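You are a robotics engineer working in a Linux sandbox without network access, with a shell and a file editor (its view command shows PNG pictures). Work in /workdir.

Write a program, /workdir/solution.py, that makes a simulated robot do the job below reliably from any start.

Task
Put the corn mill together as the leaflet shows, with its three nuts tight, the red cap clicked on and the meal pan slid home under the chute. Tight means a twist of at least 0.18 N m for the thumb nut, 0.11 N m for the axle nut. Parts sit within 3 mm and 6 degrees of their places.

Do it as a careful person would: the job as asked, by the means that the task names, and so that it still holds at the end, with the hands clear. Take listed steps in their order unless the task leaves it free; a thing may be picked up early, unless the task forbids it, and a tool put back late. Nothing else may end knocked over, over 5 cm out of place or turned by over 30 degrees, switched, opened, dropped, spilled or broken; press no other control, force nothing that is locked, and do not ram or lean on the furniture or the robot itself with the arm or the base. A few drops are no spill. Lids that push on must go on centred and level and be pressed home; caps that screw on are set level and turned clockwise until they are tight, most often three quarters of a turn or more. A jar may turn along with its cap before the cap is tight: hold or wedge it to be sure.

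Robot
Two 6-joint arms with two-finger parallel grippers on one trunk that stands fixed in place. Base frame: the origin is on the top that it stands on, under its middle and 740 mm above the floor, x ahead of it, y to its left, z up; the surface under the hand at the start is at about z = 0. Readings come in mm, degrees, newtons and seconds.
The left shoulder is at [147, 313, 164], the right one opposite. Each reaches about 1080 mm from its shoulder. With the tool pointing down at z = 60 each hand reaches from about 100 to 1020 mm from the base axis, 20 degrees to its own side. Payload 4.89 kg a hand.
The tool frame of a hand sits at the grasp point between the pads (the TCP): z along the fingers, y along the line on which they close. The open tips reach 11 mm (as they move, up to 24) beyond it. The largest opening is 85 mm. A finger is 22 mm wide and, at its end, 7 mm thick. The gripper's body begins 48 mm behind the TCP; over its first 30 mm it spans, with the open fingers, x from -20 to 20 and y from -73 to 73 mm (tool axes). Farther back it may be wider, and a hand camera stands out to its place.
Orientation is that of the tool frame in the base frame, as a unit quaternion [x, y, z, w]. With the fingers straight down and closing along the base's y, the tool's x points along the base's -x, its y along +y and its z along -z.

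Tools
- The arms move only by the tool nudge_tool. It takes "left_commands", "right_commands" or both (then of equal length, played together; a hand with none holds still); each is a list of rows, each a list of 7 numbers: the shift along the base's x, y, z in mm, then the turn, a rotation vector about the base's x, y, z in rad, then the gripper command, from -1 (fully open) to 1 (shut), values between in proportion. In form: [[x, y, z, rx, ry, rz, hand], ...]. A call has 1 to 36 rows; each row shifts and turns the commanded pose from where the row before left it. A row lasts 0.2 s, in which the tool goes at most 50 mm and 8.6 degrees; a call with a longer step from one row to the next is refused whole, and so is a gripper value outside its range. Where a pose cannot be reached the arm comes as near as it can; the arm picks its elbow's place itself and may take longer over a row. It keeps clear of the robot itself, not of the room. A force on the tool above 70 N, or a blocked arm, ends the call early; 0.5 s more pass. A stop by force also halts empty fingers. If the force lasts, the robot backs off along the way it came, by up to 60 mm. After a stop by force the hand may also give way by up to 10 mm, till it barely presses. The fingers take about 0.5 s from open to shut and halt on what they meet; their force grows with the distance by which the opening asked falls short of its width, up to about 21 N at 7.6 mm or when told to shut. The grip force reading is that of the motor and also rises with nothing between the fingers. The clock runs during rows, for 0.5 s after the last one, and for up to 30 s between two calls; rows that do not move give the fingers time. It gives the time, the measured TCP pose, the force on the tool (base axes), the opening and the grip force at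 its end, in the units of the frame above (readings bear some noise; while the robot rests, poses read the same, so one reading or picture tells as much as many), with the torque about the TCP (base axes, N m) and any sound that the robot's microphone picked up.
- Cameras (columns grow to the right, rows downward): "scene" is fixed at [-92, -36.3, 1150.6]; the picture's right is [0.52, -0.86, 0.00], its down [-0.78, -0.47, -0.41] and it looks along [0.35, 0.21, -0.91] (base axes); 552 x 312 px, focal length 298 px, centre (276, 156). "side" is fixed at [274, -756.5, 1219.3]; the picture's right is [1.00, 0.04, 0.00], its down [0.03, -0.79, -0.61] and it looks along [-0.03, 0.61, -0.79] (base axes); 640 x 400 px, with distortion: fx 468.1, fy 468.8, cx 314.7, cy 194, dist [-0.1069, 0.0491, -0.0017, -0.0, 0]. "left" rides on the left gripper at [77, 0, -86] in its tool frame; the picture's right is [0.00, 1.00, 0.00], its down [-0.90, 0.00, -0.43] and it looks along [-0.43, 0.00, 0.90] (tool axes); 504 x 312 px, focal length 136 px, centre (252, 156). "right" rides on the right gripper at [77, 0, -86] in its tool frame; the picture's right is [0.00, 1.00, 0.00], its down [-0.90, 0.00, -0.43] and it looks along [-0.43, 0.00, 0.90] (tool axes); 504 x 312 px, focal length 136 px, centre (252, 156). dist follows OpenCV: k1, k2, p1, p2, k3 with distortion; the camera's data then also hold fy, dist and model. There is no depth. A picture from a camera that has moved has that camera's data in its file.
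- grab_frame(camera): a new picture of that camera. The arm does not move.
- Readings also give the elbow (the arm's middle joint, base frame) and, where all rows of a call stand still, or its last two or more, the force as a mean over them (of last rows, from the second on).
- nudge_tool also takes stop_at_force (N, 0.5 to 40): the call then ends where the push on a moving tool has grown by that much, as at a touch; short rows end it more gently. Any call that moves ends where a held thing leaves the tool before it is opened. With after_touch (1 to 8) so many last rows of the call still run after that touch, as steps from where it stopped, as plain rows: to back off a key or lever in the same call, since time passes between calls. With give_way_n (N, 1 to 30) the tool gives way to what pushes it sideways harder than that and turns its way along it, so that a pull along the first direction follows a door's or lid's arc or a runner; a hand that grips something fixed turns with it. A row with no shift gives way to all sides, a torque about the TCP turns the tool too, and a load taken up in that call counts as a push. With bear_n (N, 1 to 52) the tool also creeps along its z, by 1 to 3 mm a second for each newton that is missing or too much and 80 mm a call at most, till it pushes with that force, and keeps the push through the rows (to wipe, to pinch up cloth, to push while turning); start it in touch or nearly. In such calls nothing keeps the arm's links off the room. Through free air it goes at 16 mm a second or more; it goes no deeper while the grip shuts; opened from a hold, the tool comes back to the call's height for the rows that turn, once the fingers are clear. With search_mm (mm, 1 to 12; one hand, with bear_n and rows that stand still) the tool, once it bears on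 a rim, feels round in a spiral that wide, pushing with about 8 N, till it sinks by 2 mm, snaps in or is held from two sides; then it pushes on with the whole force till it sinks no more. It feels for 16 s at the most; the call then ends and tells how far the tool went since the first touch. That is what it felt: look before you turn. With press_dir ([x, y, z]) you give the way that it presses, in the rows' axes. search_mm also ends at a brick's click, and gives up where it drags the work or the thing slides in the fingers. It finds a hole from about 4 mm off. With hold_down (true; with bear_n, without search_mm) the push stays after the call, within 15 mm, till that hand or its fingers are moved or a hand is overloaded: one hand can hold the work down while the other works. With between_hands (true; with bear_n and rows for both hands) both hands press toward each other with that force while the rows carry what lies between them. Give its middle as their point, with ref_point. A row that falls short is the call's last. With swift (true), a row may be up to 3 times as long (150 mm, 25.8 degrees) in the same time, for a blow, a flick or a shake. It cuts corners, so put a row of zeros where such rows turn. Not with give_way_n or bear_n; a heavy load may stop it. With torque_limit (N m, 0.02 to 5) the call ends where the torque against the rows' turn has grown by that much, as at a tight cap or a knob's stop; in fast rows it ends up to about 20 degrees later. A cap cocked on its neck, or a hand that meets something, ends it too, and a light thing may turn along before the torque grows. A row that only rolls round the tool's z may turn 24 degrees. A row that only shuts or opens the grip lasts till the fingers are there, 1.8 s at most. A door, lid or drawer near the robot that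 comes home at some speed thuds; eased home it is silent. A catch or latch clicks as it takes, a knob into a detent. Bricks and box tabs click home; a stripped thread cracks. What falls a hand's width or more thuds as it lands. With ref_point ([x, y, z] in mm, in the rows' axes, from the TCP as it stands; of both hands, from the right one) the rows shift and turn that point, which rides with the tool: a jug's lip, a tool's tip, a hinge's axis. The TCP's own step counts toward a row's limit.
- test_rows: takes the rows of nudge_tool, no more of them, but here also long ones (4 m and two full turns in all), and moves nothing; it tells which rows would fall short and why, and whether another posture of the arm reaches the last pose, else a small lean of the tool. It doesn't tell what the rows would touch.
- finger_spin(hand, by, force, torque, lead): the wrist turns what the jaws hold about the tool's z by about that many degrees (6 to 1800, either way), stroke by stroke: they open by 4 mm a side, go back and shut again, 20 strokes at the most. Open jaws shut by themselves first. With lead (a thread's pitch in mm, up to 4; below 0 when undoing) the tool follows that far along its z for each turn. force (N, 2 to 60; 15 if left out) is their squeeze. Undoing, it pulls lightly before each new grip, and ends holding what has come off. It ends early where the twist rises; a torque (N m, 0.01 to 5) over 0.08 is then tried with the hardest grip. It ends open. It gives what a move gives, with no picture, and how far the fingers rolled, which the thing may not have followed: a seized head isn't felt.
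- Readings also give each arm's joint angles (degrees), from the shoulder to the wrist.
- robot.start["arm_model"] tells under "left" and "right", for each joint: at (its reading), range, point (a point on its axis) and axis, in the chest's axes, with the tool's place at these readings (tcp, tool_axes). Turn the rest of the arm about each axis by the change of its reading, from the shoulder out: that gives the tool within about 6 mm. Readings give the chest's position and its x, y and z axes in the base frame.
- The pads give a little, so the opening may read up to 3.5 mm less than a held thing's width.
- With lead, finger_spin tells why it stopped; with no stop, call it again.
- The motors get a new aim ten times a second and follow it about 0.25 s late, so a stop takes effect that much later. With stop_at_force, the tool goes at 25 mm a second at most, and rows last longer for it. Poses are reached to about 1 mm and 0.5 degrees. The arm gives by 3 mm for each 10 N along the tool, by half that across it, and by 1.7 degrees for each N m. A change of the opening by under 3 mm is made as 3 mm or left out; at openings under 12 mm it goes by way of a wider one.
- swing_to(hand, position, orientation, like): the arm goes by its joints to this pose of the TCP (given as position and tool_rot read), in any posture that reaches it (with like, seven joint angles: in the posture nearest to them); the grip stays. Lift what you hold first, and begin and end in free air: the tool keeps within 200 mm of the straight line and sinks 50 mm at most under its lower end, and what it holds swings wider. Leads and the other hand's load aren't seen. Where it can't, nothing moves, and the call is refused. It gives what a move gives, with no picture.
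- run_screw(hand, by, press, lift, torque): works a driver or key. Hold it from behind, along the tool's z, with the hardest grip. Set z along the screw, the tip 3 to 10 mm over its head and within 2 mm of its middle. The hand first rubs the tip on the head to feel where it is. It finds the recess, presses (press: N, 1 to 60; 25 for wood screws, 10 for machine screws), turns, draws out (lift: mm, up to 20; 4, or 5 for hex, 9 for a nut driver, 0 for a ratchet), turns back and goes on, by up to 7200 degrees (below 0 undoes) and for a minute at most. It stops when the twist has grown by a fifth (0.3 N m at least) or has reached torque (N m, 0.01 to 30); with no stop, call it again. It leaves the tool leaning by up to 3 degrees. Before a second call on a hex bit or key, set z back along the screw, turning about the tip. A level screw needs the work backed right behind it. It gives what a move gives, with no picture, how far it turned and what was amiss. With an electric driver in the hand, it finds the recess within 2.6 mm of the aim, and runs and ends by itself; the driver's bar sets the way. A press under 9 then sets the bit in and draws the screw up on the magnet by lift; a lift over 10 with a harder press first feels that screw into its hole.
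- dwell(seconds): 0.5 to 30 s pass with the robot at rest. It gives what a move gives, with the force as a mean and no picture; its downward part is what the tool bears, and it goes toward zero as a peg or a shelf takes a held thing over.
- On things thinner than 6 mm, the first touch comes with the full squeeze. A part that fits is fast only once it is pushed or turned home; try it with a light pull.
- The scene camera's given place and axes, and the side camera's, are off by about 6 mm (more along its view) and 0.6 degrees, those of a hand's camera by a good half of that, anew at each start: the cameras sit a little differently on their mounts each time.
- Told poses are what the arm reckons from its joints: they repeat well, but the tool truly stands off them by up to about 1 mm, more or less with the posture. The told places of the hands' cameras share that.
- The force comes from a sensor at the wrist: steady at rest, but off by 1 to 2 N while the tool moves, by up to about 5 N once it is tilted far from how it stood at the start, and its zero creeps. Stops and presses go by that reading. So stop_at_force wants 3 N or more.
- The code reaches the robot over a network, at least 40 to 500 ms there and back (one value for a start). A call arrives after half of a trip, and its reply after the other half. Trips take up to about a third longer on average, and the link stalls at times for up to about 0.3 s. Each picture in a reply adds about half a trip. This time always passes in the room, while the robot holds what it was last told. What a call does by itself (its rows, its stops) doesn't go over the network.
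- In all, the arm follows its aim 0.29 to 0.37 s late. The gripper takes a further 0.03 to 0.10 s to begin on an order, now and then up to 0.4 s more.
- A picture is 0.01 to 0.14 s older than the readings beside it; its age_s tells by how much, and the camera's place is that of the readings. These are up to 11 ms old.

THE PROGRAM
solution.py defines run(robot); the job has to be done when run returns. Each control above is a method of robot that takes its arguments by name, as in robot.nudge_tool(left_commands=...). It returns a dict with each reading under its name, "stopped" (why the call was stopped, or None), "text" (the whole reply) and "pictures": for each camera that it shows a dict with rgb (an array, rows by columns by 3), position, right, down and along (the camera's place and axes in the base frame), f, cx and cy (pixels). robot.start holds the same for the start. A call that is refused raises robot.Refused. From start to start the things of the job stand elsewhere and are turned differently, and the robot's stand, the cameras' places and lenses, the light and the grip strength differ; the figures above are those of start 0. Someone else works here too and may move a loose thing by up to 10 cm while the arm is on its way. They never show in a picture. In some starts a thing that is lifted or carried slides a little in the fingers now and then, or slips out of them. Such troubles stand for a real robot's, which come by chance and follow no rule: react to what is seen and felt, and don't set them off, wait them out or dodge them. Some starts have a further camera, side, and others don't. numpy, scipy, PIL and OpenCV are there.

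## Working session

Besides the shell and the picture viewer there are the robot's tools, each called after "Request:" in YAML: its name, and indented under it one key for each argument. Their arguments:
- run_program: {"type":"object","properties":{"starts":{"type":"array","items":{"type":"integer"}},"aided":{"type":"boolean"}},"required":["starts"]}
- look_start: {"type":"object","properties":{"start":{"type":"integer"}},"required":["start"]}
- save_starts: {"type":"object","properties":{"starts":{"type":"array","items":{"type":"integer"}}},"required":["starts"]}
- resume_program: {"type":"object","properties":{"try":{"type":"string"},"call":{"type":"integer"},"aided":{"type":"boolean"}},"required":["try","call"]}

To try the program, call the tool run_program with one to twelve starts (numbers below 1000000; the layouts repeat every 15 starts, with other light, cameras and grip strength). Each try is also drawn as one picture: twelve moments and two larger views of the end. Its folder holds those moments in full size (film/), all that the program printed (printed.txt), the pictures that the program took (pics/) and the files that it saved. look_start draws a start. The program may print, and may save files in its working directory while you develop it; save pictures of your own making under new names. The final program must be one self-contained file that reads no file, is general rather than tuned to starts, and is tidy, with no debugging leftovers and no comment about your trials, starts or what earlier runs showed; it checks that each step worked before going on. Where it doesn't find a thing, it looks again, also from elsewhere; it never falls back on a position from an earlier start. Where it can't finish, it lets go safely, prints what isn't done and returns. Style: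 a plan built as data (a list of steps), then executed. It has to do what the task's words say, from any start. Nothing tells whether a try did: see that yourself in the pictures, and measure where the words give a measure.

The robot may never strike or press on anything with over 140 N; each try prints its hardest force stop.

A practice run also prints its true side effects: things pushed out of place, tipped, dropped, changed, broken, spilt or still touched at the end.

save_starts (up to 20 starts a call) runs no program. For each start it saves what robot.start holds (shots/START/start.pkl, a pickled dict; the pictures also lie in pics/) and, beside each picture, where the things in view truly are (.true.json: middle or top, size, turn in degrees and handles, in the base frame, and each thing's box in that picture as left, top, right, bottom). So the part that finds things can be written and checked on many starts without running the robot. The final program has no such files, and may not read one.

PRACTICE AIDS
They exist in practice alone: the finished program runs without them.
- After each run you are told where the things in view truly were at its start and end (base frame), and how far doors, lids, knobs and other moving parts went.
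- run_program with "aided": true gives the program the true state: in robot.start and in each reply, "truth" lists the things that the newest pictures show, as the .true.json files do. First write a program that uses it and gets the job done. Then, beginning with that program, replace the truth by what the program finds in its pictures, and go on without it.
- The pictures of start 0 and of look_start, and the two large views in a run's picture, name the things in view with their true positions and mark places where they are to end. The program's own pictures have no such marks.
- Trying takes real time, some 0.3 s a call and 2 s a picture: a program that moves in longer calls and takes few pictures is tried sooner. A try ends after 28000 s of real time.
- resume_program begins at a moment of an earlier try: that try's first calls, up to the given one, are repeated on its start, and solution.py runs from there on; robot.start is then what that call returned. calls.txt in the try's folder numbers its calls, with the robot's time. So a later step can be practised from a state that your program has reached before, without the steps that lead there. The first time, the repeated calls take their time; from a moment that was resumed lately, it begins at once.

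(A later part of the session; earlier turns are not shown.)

Request:
run_program:
  starts: [188,189,190,191,192,193,194,195,196,197,198,199]
  aided: false

```text
start 188: the program ran to its end; ended at 915 s after 506 calls; force stops 0; side effects: none; picture: runs/046_start188/film.png
truly, at the start (base frame, mm): thrust ring middle [328.0, 237.0, 4.0], turned -96.0 degrees; square drive sleeve middle [269.0, -57.0, 50.0], turned -103.0 degrees; cone burr middle [438.0, 208.0, 12.0], turned -118.0 degrees; feed worm middle [332.0, 597.0, 19.0], turned 103.0 degrees; burr ring middle [266.0, 407.0, 6.0], turned -27.0 degrees; corn hopper middle [368.0, -359.0, 28.0], turned -179.0 degrees; stud spacer middle [422.0, -109.0, 4.0], turned 127.0 degrees; stud spacer middle [140.0, 1.0, 4.0], turned -125.0 degrees; spacing collar middle [212.0, 230.0, 8.0], turned -172.0 degrees; mill crank middle [556.0, 405.0, 29.0], turned -134.0 degrees; crank grip middle [344.0, -48.0, 20.0], turned 74.0 degrees; meal pan middle [150.0, -264.0, 16.0], turned 49.0 degrees; thumb nut middle [146.0, 80.0, 8.0], turned -118.0 degrees; thumb nut middle [350.0, -152.0, 8.0], turned 137.0 degrees; grip cap middle [25.0, -107.0, 7.0], turned 135.0 degrees; axle nut middle [467.0, -18.0, 10.0], turned -79.0 degrees
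truly, at the end (base frame, mm): thrust ring middle [310.0, 80.0, 67.0], turned 159.0 degrees; square drive sleeve middle [310.0, 80.0, 121.0], turned -90.0 degrees; cone burr middle [310.0, 80.0, 86.0], turned -90.0 degrees; feed worm middle [309.0, 81.0, 117.0], turned 0.0 degrees; burr ring middle [311.0, 81.0, 86.0], turned 90.0 degrees; corn hopper middle [310.0, 81.0, 120.0], turned -90.0 degrees; stud spacer middle [310.0, -8.0, 101.0], turned 142.0 degrees; stud spacer middle [310.0, 169.0, 101.0], turned -126.0 degrees; spacing collar middle [310.0, 80.0, 144.0], turned -180.0 degrees; mill crank middle [327.0, 80.0, 181.0], turned 0.0 degrees; crank grip middle [409.0, 80.0, 182.0], turned 88.0 degrees; meal pan middle [238.0, 81.0, 26.0], turned 90.0 degrees; thumb nut middle [310.0, 168.0, 112.0], turned 149.0 degrees; thumb nut middle [310.0, -8.0, 112.0], turned 141.0 degrees; grip cap middle [410.0, 80.0, 209.0], turned 105.0 degrees; axle nut middle [310.0, 80.0, 183.0], turned -93.0 degrees

start 189: the program ran to its end; ended at 1087 s after 548 calls; force stops 0; side effects: none; picture: runs/046_start189/film.png
truly, at the start (base frame, mm): thrust ring middle [421.0, -90.0, 4.0], turned 55.0 degrees; square drive sleeve middle [477.0, -177.0, 50.0], turned -157.0 degrees; cone burr middle [155.0, 338.0, 12.0], turned -103.0 degrees; feed worm middle [185.0, 55.0, 19.0], turned -164.0 degrees; burr ring middle [331.0, 202.0, 6.0], turned -84.0 degrees; corn hopper middle [390.0, -370.0, 28.0], turned -93.0 degrees; stud spacer middle [139.0, -100.0, 4.0], turned -15.0 degrees; stud spacer middle [228.0, -560.0, 4.0], turned -15.0 degrees; spacing collar middle [444.0, 79.0, 8.0], turned 56.0 degrees; mill crank middle [497.0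, 269.0, 29.0], turned -68.0 degrees; crank grip middle [229.0, -375.0, 20.0], turned -12.0 degrees; meal pan middle [491.0, -289.0, 16.0], turned -4.0 degrees; thumb nut middle [415.0, -22.0, 8.0], turned -135.0 degrees; thumb nut middle [192.0, -215.0, 8.0], turned 139.0 degrees; grip cap middle [163.0, -396.0, 7.0], turned 115.0 degrees; axle nut middle [288.0, -324.0, 10.0], turned 43.0 degrees
truly, at the end (base frame, mm): thrust ring middle [310.0, -70.0, 67.0], turned 66.0 degrees; square drive sleeve middle [310.0, -70.0, 121.0], turned -90.0 degrees; cone burr middle [310.0, -70.0, 86.0], turned -90.0 degrees; feed worm middle [310.0, -70.0, 117.0], turned -180.0 degrees; burr ring middle [310.0, -71.0, 86.0], turned -90.0 degrees; corn hopper middle [310.0, -69.0, 120.0], turned 89.0 degrees; stud spacer middle [310.0, 17.0, 101.0], turned -5.0 degrees; stud spacer middle [310.0, -157.0, 101.0], turned -17.0 degrees; spacing collar middle [310.0, -70.0, 144.0], turned 0.0 degrees; mill crank middle [326.0, -70.0, 181.0], turned 0.0 degrees; crank grip middle [410.0, -69.0, 182.0], turned 1.0 degrees; meal pan middle [237.0, -70.0, 26.0], turned -90.0 degrees; thumb nut middle [310.0, 18.0, 112.0], turned 138.0 degrees; thumb nut middle [310.0, -158.0, 112.0], turned 119.0 degrees; grip cap middle [410.0, -70.0, 209.0], turned 159.0 degrees; axle nut middle [310.0, -70.0, 183.0], turned 58.0 degrees

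start 190: the program ran to its end; ended at 883 s after 491 calls; force stops 0; side effects: none; picture: runs/046_start190/film.png
truly, at the start (base frame, mm): thrust ring middle [359.0, 154.0, 4.0], turned -168.0 degrees; square drive sleeve middle [336.0, 375.0, 50.0], turned 148.0 degrees; cone burr middle [259.0, 158.0, 12.0], turned -77.0 degrees; feed worm middle [516.0, 357.0, 19.0], turned 141.0 degrees; burr ring middle [59.0, 220.0, 6.0], turned -66.0 degrees; corn hopper middle [406.0, -329.0, 28.0], turned -15.0 degrees; stud spacer middle [430.0, 29.0, 4.0], turned 72.0 degrees; stud spacer middle [315.0, -154.0, 4.0], turned -94.0 degrees; spacing collar middle [128.0, -21.0, 8.0], turned 52.0 degrees; mill crank middle [472.0, 171.0, 29.0], turned 82.0 degrees; crank grip middle [383.0, -210.0, 20.0], turned 174.0 degrees; meal pan middle [205.0, -237.0, 16.0], turned -91.0 degrees; thumb nut middle [409.0, -91.0, 8.0], turned -136.0 degrees; thumb nut middle [324.0, -447.0, 8.0], turned -152.0 degrees; grip cap middle [209.0, -356.0, 7.0], turned -12.0 degrees; axle nut middle [256.0, -142.0, 10.0], turned -55.0 degrees
truly, at the end (base frame, mm): thrust ring middle [310.0, -20.0, 67.0], turned -136.0 degrees; square drive sleeve middle [310.0, -20.0, 121.0], turned 90.0 degrees; cone burr middle [310.0, -20.0, 86.0], turned -89.0 degrees; feed worm middle [310.0, -20.0, 117.0], turned 90.0 degrees; burr ring middle [310.0, -21.0, 86.0], turned -90.0 degrees; corn hopper middle [310.0, -21.0, 120.0], turned 90.0 degrees; stud spacer middle [309.0, 67.0, 101.0], turned 71.0 degrees; stud spacer middle [310.0, -109.0, 101.0], turned -109.0 degrees; spacing collar middle [310.0, -20.0, 144.0], turned 0.0 degrees; mill crank middle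 [326.0, -20.0, 181.0], turned 0.0 degrees; crank grip middle [409.0, -20.0, 182.0], turned 134.0 degrees; meal pan middle [237.0, -19.0, 26.0], turned 90.0 degrees; thumb nut middle [310.0, 68.0, 112.0], turned 162.0 degrees; thumb nut middle [310.0, -108.0, 112.0], turned -103.0 degrees; grip cap middle [409.0, -20.0, 209.0], turned 17.0 degrees; axle nut middle [310.0, -20.0, 183.0], turned -42.0 degrees

start 191: the program ran to its end; ended at 1091 s after 499 calls; force stops 0; side effects: none; picture: runs/046_start191/film.png
truly, at the start (base frame, mm): thrust ring middle [120.0, 42.0, 4.0], turned 175.0 degrees; square drive sleeve middle [444.0, 106.0, 50.0], turned -129.0 degrees; cone burr middle [276.0, 108.0, 12.0], turned -166.0 degrees; feed worm middle [309.0, 485.0, 19.0], turned 14.0 degrees; burr ring middle [322.0, 271.0, 6.0], turned -83.0 degrees; corn hopper middle [448.0, -380.0, 28.0], turned 127.0 degrees; stud spacer middle [156.0, -124.0, 4.0], turned -80.0 degrees; stud spacer middle [184.0, 42.0, 4.0], turned -86.0 degrees; spacing collar middle [204.0, 201.0, 8.0], turned -5.0 degrees; mill crank middle [507.0, 351.0, 29.0], turned 84.0 degrees; crank grip middle [78.0, -82.0, 20.0], turned 56.0 degrees; meal pan middle [38.0, -181.0, 16.0], turned -129.0 degrees; thumb nut middle [451.0, 17.0, 8.0], turned -109.0 degrees; thumb nut middle [287.0, -469.0, 8.0], turned 58.0 degrees; grip cap middle [253.0, -169.0, 7.0], turned 52.0 degrees; axle nut middle [389.0, -223.0, 10.0], turned -145.0 degrees
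truly, at the end (base frame, mm): thrust ring middle [310.0, -20.0, 67.0], turned -99.0 degrees; square drive sleeve middle [309.0, -20.0, 121.0], turned -179.0 degrees; cone burr middle [309.0, -20.0, 86.0], turned -179.0 degrees; feed worm middle [309.0, -20.0, 117.0], turned -89.0 degrees; burr ring middle [310.0, -21.0, 86.0], turned -90.0 degrees; corn hopper middle [310.0, -21.0, 120.0], turned -90.0 degrees; stud spacer middle [309.0, 67.0, 101.0], turned -93.0 degrees; stud spacer middle [310.0, -109.0, 101.0], turned -176.0 degrees; spacing collar middle [309.0, -20.0, 144.0], turned 1.0 degrees; mill crank middle [326.0, -20.0, 181.0], turned 0.0 degrees; crank grip middle [409.0, -21.0, 182.0], turned 78.0 degrees; meal pan middle [237.0, -20.0, 26.0], turned -90.0 degrees; thumb nut middle [310.0, 68.0, 112.0], turned -168.0 degrees; thumb nut middle [310.0, -108.0, 112.0], turned 113.0 degrees; grip cap middle [409.0, -20.0, 209.0], turned 94.0 degrees; axle nut middle [310.0, -20.0, 183.0], turned -145.0 degrees

start 192: the program ran to its end; ended at 966 s after 512 calls; force stops 0; side effects: none; picture: runs/046_start192/film.png
truly, at the start (base frame, mm): thrust ring middle [349.0, 78.0, 4.0], turned -129.0 degrees; square drive sleeve middle [123.0, -162.0, 50.0], turned -2.0 degrees; cone burr middle [274.0, 73.0, 12.0], turned 80.0 degrees; feed worm middle [417.0, 201.0, 19.0], turned 54.0 degrees; burr ring middle [81.0, 221.0, 6.0], turned -78.0 degrees; corn hopper middle [390.0, -454.0, 28.0], turned -141.0 degrees; stud spacer middle [468.0, -134.0, 4.0], turned 135.0 degrees; stud spacer middle [382.0, -297.0, 4.0], turned -62.0 degrees; spacing collar middle [420.0, -19.0, 8.0], turned -120.0 degrees; mill crank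 middle [378.0, 307.0, 29.0], turned 3.0 degrees; crank grip middle [143.0, -586.0, 20.0], turned 18.0 degrees; meal pan middle [186.0, -441.0, 16.0], turned 72.0 degrees; thumb nut middle [448.0, -210.0, 8.0], turned -5.0 degrees; thumb nut middle [172.0, 0.0, 8.0], turned -9.0 degrees; grip cap middle [227.0, -346.0, 7.0], turned 115.0 degrees; axle nut middle [418.0, 71.0, 10.0], turned -153.0 degrees
truly, at the end (base frame, mm): thrust ring middle [310.0, -120.0, 67.0], turned -148.0 degrees; square drive sleeve middle [310.0, -120.0, 121.0], turned 1.0 degrees; cone burr middle [310.0, -120.0, 86.0], turned 92.0 degrees; feed worm middle [309.0, -120.0, 117.0], turned 91.0 degrees; burr ring middle [310.0, -119.0, 86.0], turned 90.0 degrees; corn hopper middle [310.0, -119.0, 120.0], turned -90.0 degrees; stud spacer middle [310.0, -31.0, 101.0], turned 150.0 degrees; stud spacer middle [310.0, -208.0, 101.0], turned -31.0 degrees; spacing collar middle [310.0, -120.0, 144.0], turned -89.0 degrees; mill crank middle [326.0, -120.0, 181.0], turned 1.0 degrees; crank grip middle [409.0, -119.0, 182.0], turned 92.0 degrees; meal pan middle [237.0, -120.0, 26.0], turned -90.0 degrees; thumb nut middle [310.0, -32.0, 112.0], turned -52.0 degrees; thumb nut middle [310.0, -208.0, 112.0], turned -41.0 degrees; grip cap middle [409.0, -119.0, 209.0], turned 115.0 degrees; axle nut middle [310.0, -120.0, 183.0], turned 176.0 degrees

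start 193: the program ran to its end; ended at 987 s after 471 calls; force stops 0; side effects: none; picture: runs/046_start193/film.png
truly, at the start (base frame, mm): thrust ring middle [159.0, 6.0, 4.0], turned -155.0 degrees; square drive sleeve middle [150.0, 112.0, 50.0], turned 104.0 degrees; cone burr middle [554.0, 317.0, 12.0], turned -49.0 degrees; feed worm middle [121.0, 264.0, 19.0], turned 7.0 degrees; burr ring middle [342.0, 270.0, 6.0], turned -94.0 degrees; corn hopper middle [439.0, -397.0, 28.0], turned -105.0 degrees; stud spacer middle [210.0, -199.0, 4.0], turned 22.0 degrees; stud spacer middle [289.0, 114.0, 4.0], turned -18.0 degrees; spacing collar middle [367.0, 473.0, 8.0], turned -131.0 degrees; mill crank middle [478.0, 308.0, 29.0], turned -88.0 degrees; crank grip middle [183.0, -310.0, 20.0], turned -131.0 degrees; meal pan middle [56.0, -205.0, 16.0], turned -83.0 degrees; thumb nut middle [452.0, 24.0, 8.0], turned -1.0 degrees; thumb nut middle [405.0, -59.0, 8.0], turned 157.0 degrees; grip cap middle [404.0, -161.0, 7.0], turned -76.0 degrees; axle nut middle [368.0, 107.0, 10.0], turned 14.0 degrees
truly, at the end (base frame, mm): thrust ring middle [310.0, -20.0, 67.0], turned -109.0 degrees; square drive sleeve middle [309.0, -20.0, 121.0], turned 90.0 degrees; cone burr middle [309.0, -20.0, 86.0], turned -90.0 degrees; feed worm middle [310.0, -21.0, 117.0], turned 0.0 degrees; burr ring middle [310.0, -21.0, 86.0], turned -90.0 degrees; corn hopper middle [310.0, -21.0, 120.0], turned 90.0 degrees; stud spacer middle [310.0, 67.0, 101.0], turned 37.0 degrees; stud spacer middle [311.0, -108.0, 101.0], turned -63.0 degrees; spacing collar middle [309.0, -20.0, 144.0], turned 90.0 degrees; mill crank middle [326.0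, -20.0, 181.0], turned 0.0 degrees; crank grip middle [409.0, -20.0, 182.0], turned -119.0 degrees; meal pan middle [237.0, -20.0, 26.0], turned -90.0 degrees; thumb nut middle [310.0, 68.0, 112.0], turned -65.0 degrees; thumb nut middle [310.0, -108.0, 112.0], turned 119.0 degrees; grip cap middle [409.0, -20.0, 209.0], turned -61.0 degrees; axle nut middle [310.0, -20.0, 183.0], turned -1.0 degrees

start 194: the program ran to its end; ended at 1561 s after 794 calls; force stops 0; side effects: none; picture: runs/046_start194/film.png
truly, at the start (base frame, mm): thrust ring middle [144.0, -22.0, 4.0], turned 157.0 degrees; square drive sleeve middle [445.0, 110.0, 50.0], turned 84.0 degrees; cone burr middle [444.0, 17.0, 12.0], turned 25.0 degrees; feed worm middle [449.0, 203.0, 19.0], turned -36.0 degrees; burr ring middle [253.0, 133.0, 6.0], turned 3.0 degrees; corn hopper middle [482.0, -406.0, 28.0], turned 17.0 degrees; stud spacer middle [134.0, -104.0, 4.0], turned 95.0 degrees; stud spacer middle [242.0, -206.0, 4.0], turned 164.0 degrees; spacing collar middle [106.0, 172.0, 8.0], turned 72.0 degrees; mill crank middle [491.0, 301.0, 29.0], turned 172.0 degrees; crank grip middle [277.0, -338.0, 20.0], turned -119.0 degrees; meal pan middle [302.0, -534.0, 16.0], turned -153.0 degrees; thumb nut middle [392.0, -230.0, 8.0], turned 7.0 degrees; thumb nut middle [428.0, -134.0, 8.0], turned 136.0 degrees; grip cap middle [192.0, -336.0, 7.0], turned -129.0 degrees; axle nut middle [155.0, -149.0, 10.0], turned -176.0 degrees
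truly, at the end (base frame, mm): thrust ring middle [310.0, -70.0, 67.0], turned 144.0 degrees; square drive sleeve middle [309.0, -70.0, 121.0], turned 92.0 degrees; cone burr middle [310.0, -70.0, 86.0], turned 2.0 degrees; feed worm middle [309.0, -70.0, 117.0], turned -89.0 degrees; burr ring middle [309.0, -71.0, 86.0], turned 90.0 degrees; corn hopper middle [310.0, -71.0, 120.0], turned 90.0 degrees; stud spacer middle [310.0, 17.0, 101.0], turned 81.0 degrees; stud spacer middle [310.0, -159.0, 101.0], turned 179.0 degrees; spacing collar middle [310.0, -70.0, 144.0], turned 3.0 degrees; mill crank middle [326.0, -70.0, 181.0], turned 0.0 degrees; crank grip middle [409.0, -71.0, 182.0], turned -90.0 degrees; meal pan middle [237.0, -70.0, 26.0], turned -90.0 degrees; thumb nut middle [310.0, -158.0, 112.0], turned -120.0 degrees; thumb nut middle [310.0, 18.0, 112.0], turned 54.0 degrees; grip cap middle [410.0, -70.0, 209.0], turned -103.0 degrees; axle nut middle [310.0, -70.0, 183.0], turned 136.0 degrees
thumb nut: the thumb nut did not come up with the hand

start 195: the program ran to its end; ended at 1188 s after 581 calls; force stops 0; side effects: none; picture: runs/046_start195/film.png
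truly, at the start (base frame, mm): thrust ring middle [404.0, 208.0, 4.0], turned 159.0 degrees; square drive sleeve middle [405.0, 29.0, 50.0], turned -20.0 degrees; cone burr middle [42.0, 580.0, 12.0], turned -32.0 degrees; feed worm middle [92.0, 226.0, 19.0], turned -26.0 degrees; burr ring middle [253.0, 459.0, 6.0], turned -106.0 degrees; corn hopper middle [494.0, -139.0, 28.0], turned -166.0 degrees; stud spacer middle [99.0, 91.0, 4.0], turned -108.0 degrees; stud spacer middle [183.0, 0.0, 4.0], turned 69.0 degrees; spacing collar middle [191.0, 292.0, 8.0], turned -46.0 degrees; mill crank middle [442.0, 479.0, 29.0], turned 18.0 degrees; crank grip middle [78.0, -215.0, 20.0], turned -32.0 degrees; meal pan middle [280.0, -275.0, 16.0], turned 132.0 degrees; thumb nut middle [264.0, 299.0, 8.0], turned -78.0 degrees; thumb nut middle [169.0, -255.0, 8.0], turned -39.0 degrees; grip cap middle [270.0, 2.0, 7.0], turned 57.0 degrees; axle nut middle [367.0, 115.0, 10.0], turned 155.0 degrees
truly, at the end (base frame, mm): thrust ring middle [261.0, 130.0, 67.0], turned 170.0 degrees; square drive sleeve middle [260.0, 130.0, 121.0], turned 1.0 degrees; cone burr middle [259.0, 130.0, 86.0], turned 92.0 degrees; feed worm middle [260.0, 130.0, 117.0], turned -1.0 degrees; burr ring middle [260.0, 131.0, 86.0], turned 90.0 degrees; corn hopper middle [260.0, 129.0, 120.0], turned -90.0 degrees; stud spacer middle [259.0, 218.0, 101.0], turned -123.0 degrees; stud spacer middle [260.0, 42.0, 101.0], turned 85.0 degrees; spacing collar middle [260.0, 130.0, 144.0], turned -90.0 degrees; mill crank middle [276.0, 130.0, 181.0], turned 1.0 degrees; crank grip middle [359.0, 131.0, 182.0], turned 6.0 degrees; meal pan middle [187.0, 129.0, 26.0], turned 90.0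 degrees; thumb nut middle [260.0, 218.0, 112.0], turned -153.0 degrees; thumb nut middle [260.0, 42.0, 112.0], turned -16.0 degrees; grip cap middle [359.0, 131.0, 209.0], turned 161.0 degrees; axle nut middle [260.0, 130.0, 183.0], turned 97.0 degrees
cone burr: the left arm has no free path
burr ring: the fingers met something over the burr ring
burr ring: the burr ring has been moved

start 196: the program ran to its end; ended at 1154 s after 586 calls; force stops 0; side effects: none; picture: runs/046_start196/film.png
truly, at the start (base frame, mm): thrust ring middle [348.0, -9.0, 4.0], turned 116.0 degrees; square drive sleeve middle [460.0, -26.0, 50.0], turned 17.0 degrees; cone burr middle [593.0, 155.0, 12.0], turned 94.0 degrees; feed worm middle [159.0, 337.0, 19.0], turned -38.0 degrees; burr ring middle [303.0, 145.0, 6.0], turned 103.0 degrees; corn hopper middle [331.0, -397.0, 28.0], turned -95.0 degrees; stud spacer middle [444.0, -382.0, 4.0], turned 139.0 degrees; stud spacer middle [434.0, -286.0, 4.0], turned 150.0 degrees; spacing collar middle [94.0, -14.0, 8.0], turned -170.0 degrees; mill crank middle [522.0, 163.0, 29.0], turned -88.0 degrees; crank grip middle [381.0, -249.0, 20.0], turned 77.0 degrees; meal pan middle [183.0, -311.0, 16.0], turned -82.0 degrees; thumb nut middle [130.0, -224.0, 8.0], turned 133.0 degrees; thumb nut middle [108.0, -109.0, 8.0], turned 125.0 degrees; grip cap middle [251.0, -224.0, 7.0], turned -15.0 degrees; axle nut middle [442.0, -168.0, 10.0], turned 111.0 degrees
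truly, at the end (base frame, mm): thrust ring middle [310.0, -121.0, 67.0], turned 101.0 degrees; square drive sleeve middle [309.0, -120.0, 121.0], turned -2.0 degrees; cone burr middle [309.0, -120.0, 86.0], turned 86.0 degrees; feed worm middle [309.0, -120.0, 117.0], turned -2.0 degrees; burr ring middle [309.0, -121.0, 86.0], turned 90.0 degrees; corn hopper middle [310.0, -120.0, 120.0], turned 90.0 degrees; stud spacer middle [310.0, -208.0, 101.0], turned -176.0 degrees; stud spacer middle [310.0, -33.0, 101.0], turned 134.0 degrees; spacing collar middle [310.0, -120.0, 144.0], turned 178.0 degrees; mill crank middle [326.0, -120.0, 181.0], turned -1.0 degrees; crank grip middle [409.0, -122.0, 182.0], turned 75.0 degrees; meal pan middle [237.0, -121.0, 26.0], turned 90.0 degrees; thumb nut middle [310.0, -208.0, 112.0], turned 162.0 degrees; thumb nut middle [310.0, -32.0, 112.0], turned 33.0 degrees; grip cap middle [409.0, -122.0, 209.0], turned 17.0 degrees; axle nut middle [310.0, -120.0, 183.0], turned 80.0 degrees
square drive sleeve: the left arm did not arrive: stopped in row 7 (left hand): the held thing left the tool; the commanded pose is now the measured one

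start 197: the program ran to its end; ended at 1089 s after 579 calls; force stops 0; side effects: none; picture: runs/046_start197/film.png
truly, at the start (base frame, mm): thrust ring middle [79.0, 92.0, 4.0], turned 160.0 degrees; square drive sleeve middle [584.0, 249.0, 50.0], turned 98.0 degrees; cone burr middle [214.0, 437.0, 12.0], turned 10.0 degrees; feed worm middle [427.0, 98.0, 19.0], turned -50.0 degrees; burr ring middle [290.0, 253.0, 6.0], turned -99.0 degrees; corn hopper middle [502.0, -354.0, 28.0], turned 18.0 degrees; stud spacer middle [470.0, -27.0, 4.0], turned 62.0 degrees; stud spacer middle [187.0, 49.0, 4.0], turned -72.0 degrees; spacing collar middle [62.0, 273.0, 8.0], turned -126.0 degrees; mill crank middle [428.0, 299.0, 29.0], turned -94.0 degrees; crank grip middle [203.0, -193.0, 20.0], turned 79.0 degrees; meal pan middle [222.0, -367.0, 16.0], turned 138.0 degrees; thumb nut middle [316.0, -142.0, 8.0], turned -72.0 degrees; thumb nut middle [119.0, -261.0, 8.0], turned -157.0 degrees; grip cap middle [322.0, -206.0, 7.0], turned -51.0 degrees; axle nut middle [123.0, -53.0, 10.0], turned 89.0 degrees
truly, at the end (base frame, mm): thrust ring middle [310.0, -20.0, 67.0], turned 115.0 degrees; square drive sleeve middle [309.0, -20.0, 121.0], turned 90.0 degrees; cone burr middle [309.0, -21.0, 86.0], turned 0.0 degrees; feed worm middle [310.0, -20.0, 117.0], turned -90.0 degrees; burr ring middle [310.0, -20.0, 86.0], turned -90.0 degrees; corn hopper middle [310.0, -20.0, 120.0], turned 90.0 degrees; stud spacer middle [310.0, -107.0, 101.0], turned -147.0 degrees; spacing collar middle [310.0, -20.0, 144.0], turned 180.0 degrees; mill crank middle [326.0, -21.0, 181.0], turned 0.0 degrees; crank grip middle [409.0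, -21.0, 182.0], turned 106.0 degrees; meal pan middle [237.0, -19.0, 26.0], turned -90.0 degrees; thumb nut middle [310.0, -108.0, 112.0], turned -63.0 degrees; thumb nut middle [310.0, 68.0, 112.0], turned 133.0 degrees; grip cap middle [409.0, -21.0, 209.0], turned -36.0 degrees; axle nut middle [310.0, -20.0, 183.0], turned 104.0 degrees

start 198: the program ran to its end; ended at 1026 s after 545 calls; force stops 0; side effects: none; picture: runs/046_start198/film.png
truly, at the start (base frame, mm): thrust ring middle [239.0, 228.0, 4.0], turned -117.0 degrees; square drive sleeve middle [538.0, 159.0, 50.0], turned 65.0 degrees; cone burr middle [127.0, -49.0, 12.0], turned 47.0 degrees; feed worm middle [498.0, 87.0, 19.0], turned 140.0 degrees; burr ring middle [320.0, 94.0, 6.0], turned 22.0 degrees; corn hopper middle [461.0, -480.0, 28.0], turned -15.0 degrees; stud spacer middle [500.0, -158.0, 4.0], turned -71.0 degrees; stud spacer middle [349.0, -238.0, 4.0], turned -167.0 degrees; spacing collar middle [145.0, 214.0, 8.0], turned -160.0 degrees; mill crank middle [397.0, 339.0, 29.0], turned -168.0 degrees; crank grip middle [142.0, -276.0, 20.0], turned 40.0 degrees; meal pan middle [227.0, -521.0, 16.0], turned -111.0 degrees; thumb nut middle [455.0, -264.0, 8.0], turned 172.0 degrees; thumb nut middle [443.0, -120.0, 8.0], turned 85.0 degrees; grip cap middle [322.0, -434.0, 7.0], turned 25.0 degrees; axle nut middle [281.0, -293.0, 10.0], turned 108.0 degrees
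truly, at the end (base frame, mm): thrust ring middle [309.0, -120.0, 67.0], turned -156.0 degrees; square drive sleeve middle [310.0, -120.0, 121.0], turned -1.0 degrees; cone burr middle [310.0, -120.0, 86.0], turned 92.0 degrees; feed worm middle [310.0, -120.0, 117.0], turned 87.0 degrees; burr ring middle [310.0, -120.0, 86.0], turned 90.0 degrees; corn hopper middle [310.0, -119.0, 120.0], turned 90.0 degrees; stud spacer middle [310.0, -32.0, 101.0], turned -13.0 degrees; stud spacer middle [309.0, -208.0, 101.0], turned 119.0 degrees; spacing collar middle [310.0, -120.0, 144.0], turned 180.0 degrees; mill crank middle [327.0, -120.0, 181.0], turned 0.0 degrees; crank grip middle [409.0, -120.0, 182.0], turned 76.0 degrees; meal pan middle [237.0, -119.0, 26.0], turned -90.0 degrees; thumb nut middle [310.0, -208.0, 112.0], turned -177.0 degrees; thumb nut middle [310.0, -32.0, 112.0], turned 25.0 degrees; grip cap middle [410.0, -120.0, 209.0], turned 85.0 degrees; axle nut middle [310.0, -120.0, 183.0], turned 124.0 degrees
meal pan: the meal pan was not gripped

start 199: the program ran to its end; ended at 1124 s after 560 calls; force stops 0; side effects: none; picture: runs/046_start199/film.png
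truly, at the start (base frame, mm): thrust ring middle [480.0, 17.0, 4.0], turned -143.0 degrees; square drive sleeve middle [381.0, 364.0, 50.0], turned 155.0 degrees; cone burr middle [96.0, 250.0, 12.0], turned 165.0 degrees; feed worm middle [381.0, 208.0, 19.0], turned -122.0 degrees; burr ring middle [172.0, 547.0, 6.0], turned -174.0 degrees; corn hopper middle [442.0, -308.0, 28.0], turned -109.0 degrees; stud spacer middle [280.0, 233.0, 4.0], turned -26.0 degrees; stud spacer middle [415.0, -89.0, 4.0], turned 42.0 degrees; spacing collar middle [326.0, 305.0, 8.0], turned -73.0 degrees; mill crank middle [502.0, 408.0, 29.0], turned 38.0 degrees; crank grip middle [252.0, -121.0, 20.0], turned 177.0 degrees; meal pan middle [331.0, -90.0, 16.0], turned -133.0 degrees; thumb nut middle [453.0, 253.0, 8.0], turned -52.0 degrees; thumb nut middle [145.0, -338.0, 8.0], turned 39.0 degrees; grip cap middle [460.0, -47.0, 7.0], turned -19.0 degrees; axle nut middle [421.0, 22.0, 10.0], turned 108.0 degrees
truly, at the end (base frame, mm): thrust ring middle [309.0, 80.0, 67.0], turned -120.0 degrees; square drive sleeve middle [309.0, 80.0, 121.0], turned 92.0 degrees; cone burr middle [309.0, 80.0, 86.0], turned -176.0 degrees; feed worm middle [310.0, 80.0, 117.0], turned -89.0 degrees; burr ring middle [310.0, 80.0, 86.0], turned -90.0 degrees; corn hopper middle [311.0, 79.0, 120.0], turned 90.0 degrees; stud spacer middle [310.0, -7.0, 101.0], turned -12.0 degrees; spacing collar middle [309.0, 80.0, 144.0], turned -178.0 degrees; mill crank middle [326.0, 80.0, 181.0], turned 0.0 degrees; crank grip middle [409.0, 80.0, 182.0], turned -165.0 degrees; meal pan middle [237.0, 78.0, 26.0], turned -90.0 degrees; thumb nut middle [310.0, 168.0, 112.0], turned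 171.0 degrees; thumb nut middle [310.0, -8.0, 112.0], turned 67.0 degrees; grip cap middle [409.0, 80.0, 209.0], turned -6.0 degrees; axle nut middle [310.0, 80.0, 183.0], turned 92.0 degrees; succulent middle [670.0, -680.0, 53.0], turned -90.0 degrees
```

```bash
cd /workdir && ls runs/046_start197 && grep -n -i "finger_spin" runs/046_start197/calls.txt | cut -c1-400 | head -20; tail -5 runs/046_start197/calls.txt | cut -c1-300; cat src/70_fit.py
```

```text
calls.txt
film
film.png
pics
printed.txt
solution.py
575 1079.0 s nudge_tool
576 1079.9 s nudge_tool
577 1081.3 s nudge_tool
578 1083.7 s nudge_tool
579 1088.8 s nudge_tool


# ---------------------------------------------------------------- fitting a part to the mill

AXLE_TOP, AXLE_SHOULDER, STUD_TOP, PIN_TOP = 186.0, 173.0, 116.0, 210.5
SEAT_PLAY, SLIDE_PLAY = 2.5, 5.0
PAN_START, RAIL_TOP = -35.0, 16.0
ROLL_A_ROW, ROLL_MARGIN = 23.5, 12.0
TWIST_A_DEGREE, TWIST_TO_SPARE, LEAST_TWIST_TO_SPARE = 0.013, 0.11, 0.035
CAP_PUSHES = (20, 28, 36)


@dataclass
class Step:
    """One part's fitting.

    seat and yaw place the part in the mill's frame. Its foot meets its axle, stud or pin at the height
    entry, and the hand takes it down to the height lowest: from there it falls, or a nut's thread begins.
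    """
    kind: Kind
    skill: callable
    seat: tuple
    entry: float = 0.0
    lowest: float = 0.0
    yaw: float = 0.0
    pitch: float = 0.0
    twist: float = 0.0

    def __post_init__(self):
        self.lowest = max(self.lowest, self.seat[2])

    def seat_pose(self, mill):
        return mill @ pose(self.seat, self.yaw)

    def shifts(self, mill):
        """The places, relative to the seat, that the part goes through in the fingers."""
        if self.kind is PAN:
            return [mill[:3, :3] @ by for by in ((0, 0, 0), (PAN_START, 0, 0), (PAN_START, 0, 45), (PAN_START, 0, 90))]
        low, high = self.seat[2] if self.pitch else self.lowest, self.entry + 20
        return [(0, 0, z - self.seat[2]) for z in np.linspace(low, high, int((high - low) / 30) + 2)]


def at_height(frame, z):
    return raised(frame, z - frame[2, 3])


def bring_over(cell, side, step, start):
    """Carries the held part to a pose over its seat, the way round that leaves the hand most room; returns the seat."""
    arm, mill = cell.arms[side], cell.mill_for[side]
    seats = alike(step.kind, step.seat_pose(mill))
    tools = tool_for(arm, seats)
    room = room_along(cell.space(side), tools, step.shifts(mill), open_width(step.kind))
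    fingers_hide_crank = (step.entry == PIN_TOP) & (tools[:, :3, 0] @ mill[:3, 0] > 0.3)
    cost = effort(arm.joints, joints_for(side, shifted(tools, start))) / 50 + 6 * fingers_hide_crank
    for best in np.argsort(np.nan_to_num(cost - np.minimum(room, 10), nan=np.inf))[:8]:
        path = cell.path(side, shifted(tools[best], start)) if room[best] > -4 else None
        if path is not None:
            cell.travel(side, path)
            return seats[best]
    raise Setback(f"the hand has no way to the seat of the {step.kind.name}")


def approach(cell, side, step):
    """Brings the held part over its seat and measures it there; returns the seat."""
    seat = bring_over(cell, side, step, (0, 0, step.entry + 20 - step.seat[2]))
    view = measure_load(cell, side)
    if step.entry != PIN_TOP:
        return seat
    find_crank(cell, side, view)
    return shifted(seat, pin_offset(cell, side))


def find_crank(cell, side, view):
    """Follows the crank, which turns freely, in a view; a fit far from its last place has to be clearly better."""
    arm, crank = cell.arms[side], cell.part(CRANK)
    straight = at_height(cell.mill_for[side], crank.pose[2, 3])
    others = cell.others(crank) + ([Thing(arm.load.kind, held_pose(arm))] if arm.load else [])
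    crank.pose, fits = straight @ pose(yaw=yaw_of(crank.pose) - yaw_of(straight)), []
    for turn in range(-40, 41, 8):
        seen = replace(crank, pose=crank.pose @ pose(yaw=turn))
        for reach in (8, 3):
            seen = fit(seen, [view], (0.4, 0.4, 0.5, 0, 0, 6), others, reach=reach)
        fits.append((seen.match - 0.05 * bool(turn), seen.pose))
    match, found = max(fits, key=lambda pair: pair[0])
    if match > 0.15:
        crank.pose = found


def pin_offset(cell, side):
    """How far the crank's pin stands from where it would with the crank pointing straight ahead."""
    return (carry(cell.part(CRANK).pose, (PIN_SPAN, 0, 0)) - carry(cell.mill_for[side], (PIN_SPAN, 0, 0))) * [1, 1, 0]


def sink(arm, z, edges):
    """Lowers the held part till its foot is at z or it meets something, most gently round the heights of the edges."""
    foot = (arm.aim @ arm.load.pose)[2, 3]
    offset, poses = arm.aim[2, 3] - foot, []
    while foot > z:
        foot = max(foot - (1.6 if any(-2 < foot - edge < 7 for edge in edges) else 4.5), z)
        poses.append(at_height(arm.aim, foot + offset))
    stopped = poses and arm.follow(poses, stop_at_force=TOUCH)
    if not holds(arm):
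        raise Setback(f"the {arm.load.kind.name} left the fingers")
    return bool(stopped)


def feel_down(arm, step):
    """Lowers the held part, feeling round wherever it catches; says whether it got down."""
    for _ in range(3):
        sink(arm, step.lowest - 1.5, (step.entry, AXLE_SHOULDER, step.lowest))
        caught_at = foot_of(arm)
        if caught_at < step.lowest + SEAT_PLAY:
            return True
        arm.stay(3, bear_n=8, search_mm=4)
        if foot_of(arm) > caught_at - 3.5:
            break
        arm.move(raised(arm.aim, 3))
    return foot_of(arm) < step.lowest + SLIDE_PLAY


def thread_on(arm, step, seat):
    """Takes the held part down over its axle, stud or pin, trying other turns of it if it goes on the square sleeve."""
    on_square = step.kind in (CONE, WORM, COLLAR, CRANK)
    for turn in (0, 6, -6, 13, -13, 21, -21) if on_square else (0, 0):
        arm.align(tool_for(arm, at_height(seat @ pose(yaw=turn), step.entry + 4)))
        if feel_down(arm, step):
            if turn:
                arm.move(tool_for(arm, arm.aim @ arm.load.pose @ pose(yaw=-turn)))
            return
        if arm.move(raised(arm.aim, step.entry + 7 - foot_of(arm)), 12, stop_at_force=TUG):
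            break
    raise Setback(f"the {step.kind.name} does not go on")


def slip_on(cell, side, step):
    """Slips a part over the axle, a stud or the pin, down to its seat."""
    arm, seat = cell.arms[side], approach(cell, side, step)
    thread_on(arm, step, seat)
    if not sink(arm, step.lowest - SLIDE_PLAY - 2, [step.lowest]):
        raise Setback(f"nothing bears the {step.kind.name} at its seat")
    let_go(cell, side)
    return seat


def drop_on(cell, side, step):
    """Takes a part down the axle as far as the hand can follow, and lets it slide the rest of the way."""
    arm, seat = cell.arms[side], approach(cell, side, step)
    thread_on(arm, step, seat)
    released = at_height(seat, foot_of(arm))
    let_go(cell, side)
    view = cell.look(side)
    down, up = (fit(Thing(step.kind, at), [view], standing(step.kind, 1, 3, 2), cell.fixed) for at in (seat, released))
    if up.match > max(down.match, FOUND):
        raise Stuck(f"the {step.kind.name} hangs above its seat")
    return seat


def slide_in(cell, side, step):
    """Stands the pan between its rails and slides it to the stop."""
    arm, (ahead, across) = cell.arms[side], cell.mill_for[side][:3, :2].T
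    seat = bring_over(cell, side, step, PAN_START * ahead + 90 * UP)
    measure_load(cell, side)
    start = shifted(seat, PAN_START * ahead)
    arm.move(tool_for(arm, raised(start, 80)))
    for aside in (0, -1.3, 1.3, -2.6, 2.6):
        over = tool_for(arm, shifted(start, aside * across + 12 * UP))
        come_down(arm, raised(over, 70), over, 5)
        sink(arm, step.lowest - 1.5, [step.lowest, RAIL_TOP])
        if foot_of(arm) < step.lowest + 4.2:
            break
    else:
        raise Setback("the pan does not stand between its rails")
    arm.move(raised(arm.pose, 0.7))
    entry, goal = arm.aim, shifted(arm.aim, (5 - PAN_START) * ahead)
    near = shifted(goal, -12 * ahead)
    at_stop = arm.follow([*line(entry, near, 4), *line(near, goal, 1.5)], stop_at_force=TOUCH + 1)
    if not (at_stop and holds(arm)) or gap(held_pose(arm), seat) > 4:
        arm.move(entry, 10)
        raise Setback("the pan does not slide home")
    let_go(cell, side)
    return seat


def rolls(start, angle, pitch, step=ROLL_A_ROW):
    """Poses that turn the hand clockwise, seen from above, and follow a thread down."""
    count = max(int(np.ceil(abs(angle) / step)), 1)
    return [raised(start, -pitch * turn / 360) @ pose(yaw=turn) for turn in np.linspace(0, angle, count + 1)[1:]]


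def take_new_hold(arm, at):
    """Opens the fingers round the nut, winds the wrist back and grips again; returns the twist read with no load."""
    arm.open_to(arm.load.kind.hold.width + 8)
    slack, arm.aim = arm.twist, arm.pose
    centred = pose(at, yaw_of(arm.aim), 180)
    arm.follow([centred, *rolls(centred, min(ROLL_MARGIN - arm.roll_room[1], 0), 0)])
    arm.open_to(0)
    if not holds(arm):
        raise Setback(f"the {arm.load.kind.name} is not between the fingers")
    return slack


def tighten(arm, step, slack):
    """Turns on by small steps till the nut bears its twist with some to spare; returns the most that it bore."""
    most, goal = 0.0, step.twist + TWIST_TO_SPARE
    while most < goal and arm.roll_room[0] > ROLL_MARGIN + 20:
        turn = np.clip((goal - arm.twist + slack) / TWIST_A_DEGREE, 5, 20)
        if arm.follow(rolls(arm.aim, turn, step.pitch, 10)):
            break
        most = max(most, arm.twist - slack)
    return most


def screw_on(cell, side, step):
    """Sets a nut on its thread, runs it down and tightens it."""
    arm, seat = cell.arms[side], approach(cell, side, step)
    thread_on(arm, step, seat)
    top = np.array([*(seat[:2, 3] + held_pose(arm)[:2, 3]) / 2, arm.pose[2, 3]])
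    arm.load.pose = shifted(arm.load.pose, arm.load.pose[:3, 3] * [-1, -1, 0])
    needed = (step.lowest - step.seat[2]) / step.pitch * 360
    turned, resisted = 0.0, False
    while turned < 2 * needed:
        slack = take_new_hold(arm, top - UP * step.pitch * min(turned, needed) / 360)
        room = arm.roll_room[0]
        if resisted:
            resisted, most = False, tighten(arm, step, slack)
        else:
            resisted, most = bool(arm.follow(rolls(arm.aim, room - ROLL_MARGIN, step.pitch), torque_limit=0.07)), 0.0
        turned += max(room - arm.roll_room[0], 10)
        if most > step.twist + LEAST_TWIST_TO_SPARE:
            if turned < 0.6 * needed:
                raise Setback(f"the {step.kind.name} binds before it is down")
            let_go(cell, side)
            return seat
    raise Setback(f"the {step.kind.name} does not get tight")


def push_till_click(arm, pushes):
    for push in pushes:
        if not arm.heard_click:
            arm.stay(5, bear_n=push)


def straddle_grip(cell, side, overs):
    """Lowers the open fingers on both sides of the crank's grip from one of the poses; returns that pose."""
    arm, opening = cell.arms[side], GRIP.hold.width + 36
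    room = room_along(cell.space(side), raised(shifted(overs, pin_offset(cell, side)), -32), rises(50), opening)
    order = np.argsort(np.where(room > 0, effort(arm.joints, joints_for(side, overs)), np.inf))
    for over in overs[np.tile(order, 2)]:
        arm.open_to(opening)
        withdraw(cell, side)
        start = shifted(over, pin_offset(cell, side) + 10 * UP)
        path = cell.path(side, start)
        if not (path is None or arm.follow([*path, start]) or come_down(arm, start, raised(start, -42), 42)):
            return over
    raise Stuck("the fingers do not get round the crank's grip")


def centre_crank(cell, side, seat):
    """Points the crank straight ahead by shutting the fingers on its grip; returns the hand's pose over the cap."""
    arm, mill, height = cell.arms[side], cell.mill_for[side], seat + CAP.height + 8 + tip_reach(0)
    over = straddle_grip(cell, side, np.array([mill @ pose((PIN_SPAN, 0, height), yaw, 180) for yaw in (0, 180)]))
    arm.move(raised(over, -32), 4)
    arm.open_to(0)
    arm.stay(2)
    arm.open_to(GRIP.hold.width + 10)
    arm.move(over)
    for thing, x in ((cell.part(CRANK), 0), (cell.part(GRIP), PIN_SPAN)):
        thing.pose = at_height(mill @ pose((x, 0, 0)), thing.pose[2, 3])
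    return over


def click_on(cell, side, step):
    """Sets the cap on the pin and pushes till it clicks, first with the cap in the fingers, then with their tips."""
    arm, seat = cell.arms[side], approach(cell, side, step)
    arm.heard_click = False
    thread_on(arm, step, seat)
    if not (sink(arm, step.seat[2] - SLIDE_PLAY - 2, [step.lowest, step.seat[2]]) or arm.heard_click):
        raise Setback("the cap has missed the pin")
    push_till_click(arm, CAP_PUSHES[:2])
    let_go(cell, side)
    over = centre_crank(cell, side, step.seat[2])
    if not arm.heard_click:
        arm.open_to(0)
        arm.align(over)
        arm.move(raised(over, -16), 1.5, stop_at_force=TOUCH)
        push_till_click(arm, CAP_PUSHES)
        withdraw(cell, side)
        centre_crank(cell, side, step.seat[2])
    if not arm.heard_click:
        cell.lost.append((side, CAP, [seat]))
        raise Setback("the cap does not click on")
    return step.seat_pose(cell.mill_for[side])
```

View /workdir/runs/046_start197/film.png

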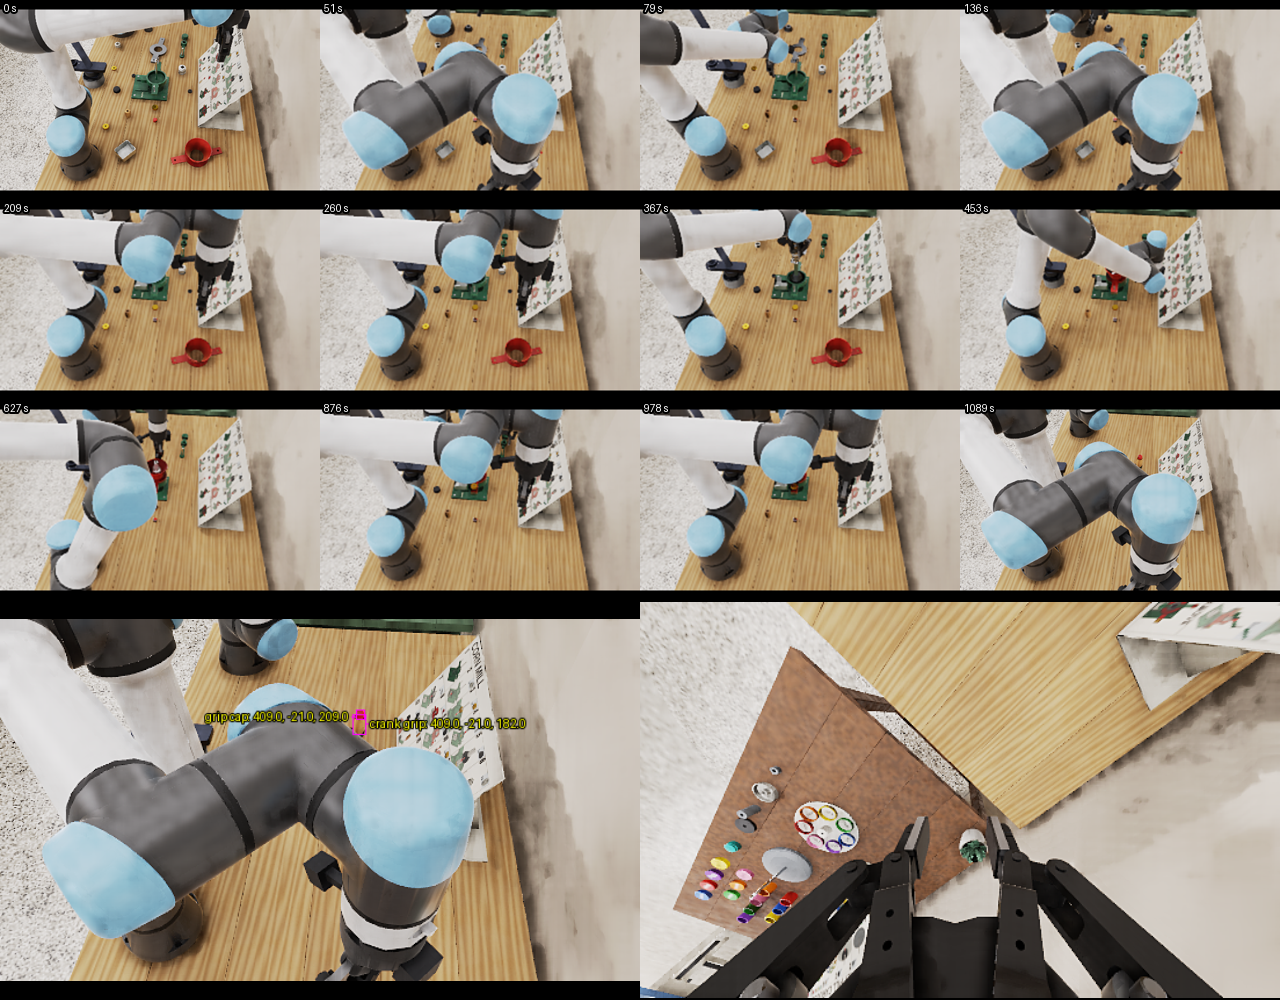

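```bash
cd /workdir && cat w10.py; ls runs/046_start197/pics | grep png | tail -30 | tr '\n' ' '; echo; ls runs/046_start199/pics | grep png | tail -30 | tr '\n' ' '; echo; for s in 188 189 190 191 192 193 194 195 196 197 198 199; do echo "== $s: $(cat runs/046_start$s/printed.txt | tr '\n' ';')"; done
```

```text
import cv2,glob,json,sys,numpy as np
d,a,b=sys.argv[1],int(sys.argv[2]),int(sys.argv[3]); n=int(sys.argv[4]) if len(sys.argv)>4 else 3; ims=[]
for f in sorted(glob.glob(f'runs/{d}/pics/*.png')):
    k=int(f.split('/')[-1].split('_')[0])
    if a<=k<=b and ('left' in f or 'right' in f):
        im=cv2.imread(f); j=json.load(open(f[:-3]+'json')); cv2.putText(im,f"{k} {np.round(j['position'])}",(2,14),0,.5,(255,0,255),2); ims.append(im)
while len(ims)%n: ims.append(0*ims[0])
cv2.imwrite('v/w10.png',np.vstack([np.hstack(ims[i:i+n]) for i in range(0,len(ims),n)])); print(len(ims))
311_left.png 314_left.png 316_left.png 396_left.png 399_left.png 402_left.png 412_left.png 415_left.png 418_left.png 420_left.png 491_right.png 494_right.png 497_right.png 499_right.png 511_left.png 515_left.png 518_left.png 520_left.png 530_left.png 533_left.png 536_left.png 538_left.png 582_left.png 585_left.png 588_left.png 590_left.png 602_left.png 605_left.png 608_left.png 610_left.png 
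340_left.png 343_left.png 346_left.png 357_left.png 360_left.png 363_left.png 365_left.png 430_left.png 434_left.png 437_left.png 439_left.png 450_left.png 453_left.png 456_left.png 459_left.png 470_left.png 473_left.png 476_left.png 487_left.png 490_left.png 493_left.png 495_left.png 563_left.png 567_left.png 570_left.png 572_left.png 584_left.png 587_left.png 590_left.png 593_left.png 
== 188: 
== 189: 
== 190: 
== 191: 
== 192: 
== 193: 
== 194: thumb nut: the thumb nut did not come up with the hand;
== 195: cone burr: the left arm has no free path;burr ring: the fingers met something over the burr ring;burr ring: the burr ring has been moved;
== 196: square drive sleeve: the left arm did not arrive: stopped in row 7 (left hand): the held thing left the tool; the commanded pose is now the measured one;
== 197: 
== 198: meal pan: the meal pan was not gripped;
== 199: 
```

```bash
cd /workdir && ls runs/046_start197/pics | grep png | tail -48 | head -22 | tr '\n' ' '; echo; ls runs/046_start199/pics | grep png | tail -46 | head -22 | tr '\n' ' '; echo; python - <<'EOF'
import cv2,glob,json,numpy as np
rows=[]
for s in range(188,200):
    fs=sorted(glob.glob(f'runs/046_start{s}/pics/*_left.png')+glob.glob(f'runs/046_start{s}/pics/*_right.png'),key=lambda f:int(f.split('/')[-1].split('_')[0]))
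    im=cv2.imread(fs[-1]); cv2.putText(im,f"{s} {fs[-1].split('/')[-1]}",(2,14),0,.5,(255,0,255),2); rows.append(im)
cv2.imwrite('v/w10.png',np.vstack([np.hstack(rows[i:i+3]) for i in range(0,12,3)]))
EOF
```

```text
216_right.png 228_right.png 232_right.png 235_right.png 237_right.png 247_right.png 250_right.png 253_right.png 255_right.png 267_right.png 270_right.png 274_right.png 276_right.png 287_right.png 291_right.png 294_right.png 296_right.png 308_left.png 311_left.png 314_left.png 316_left.png 396_left.png 
218_right.png 222_right.png 225_right.png 227_right.png 239_right.png 242_right.png 245_right.png 247_right.png 257_right.png 260_right.png 263_right.png 266_right.png 282_left.png 285_left.png 288_left.png 290_left.png 340_left.png 343_left.png 346_left.png 357_left.png 360_left.png 363_left.png 
```

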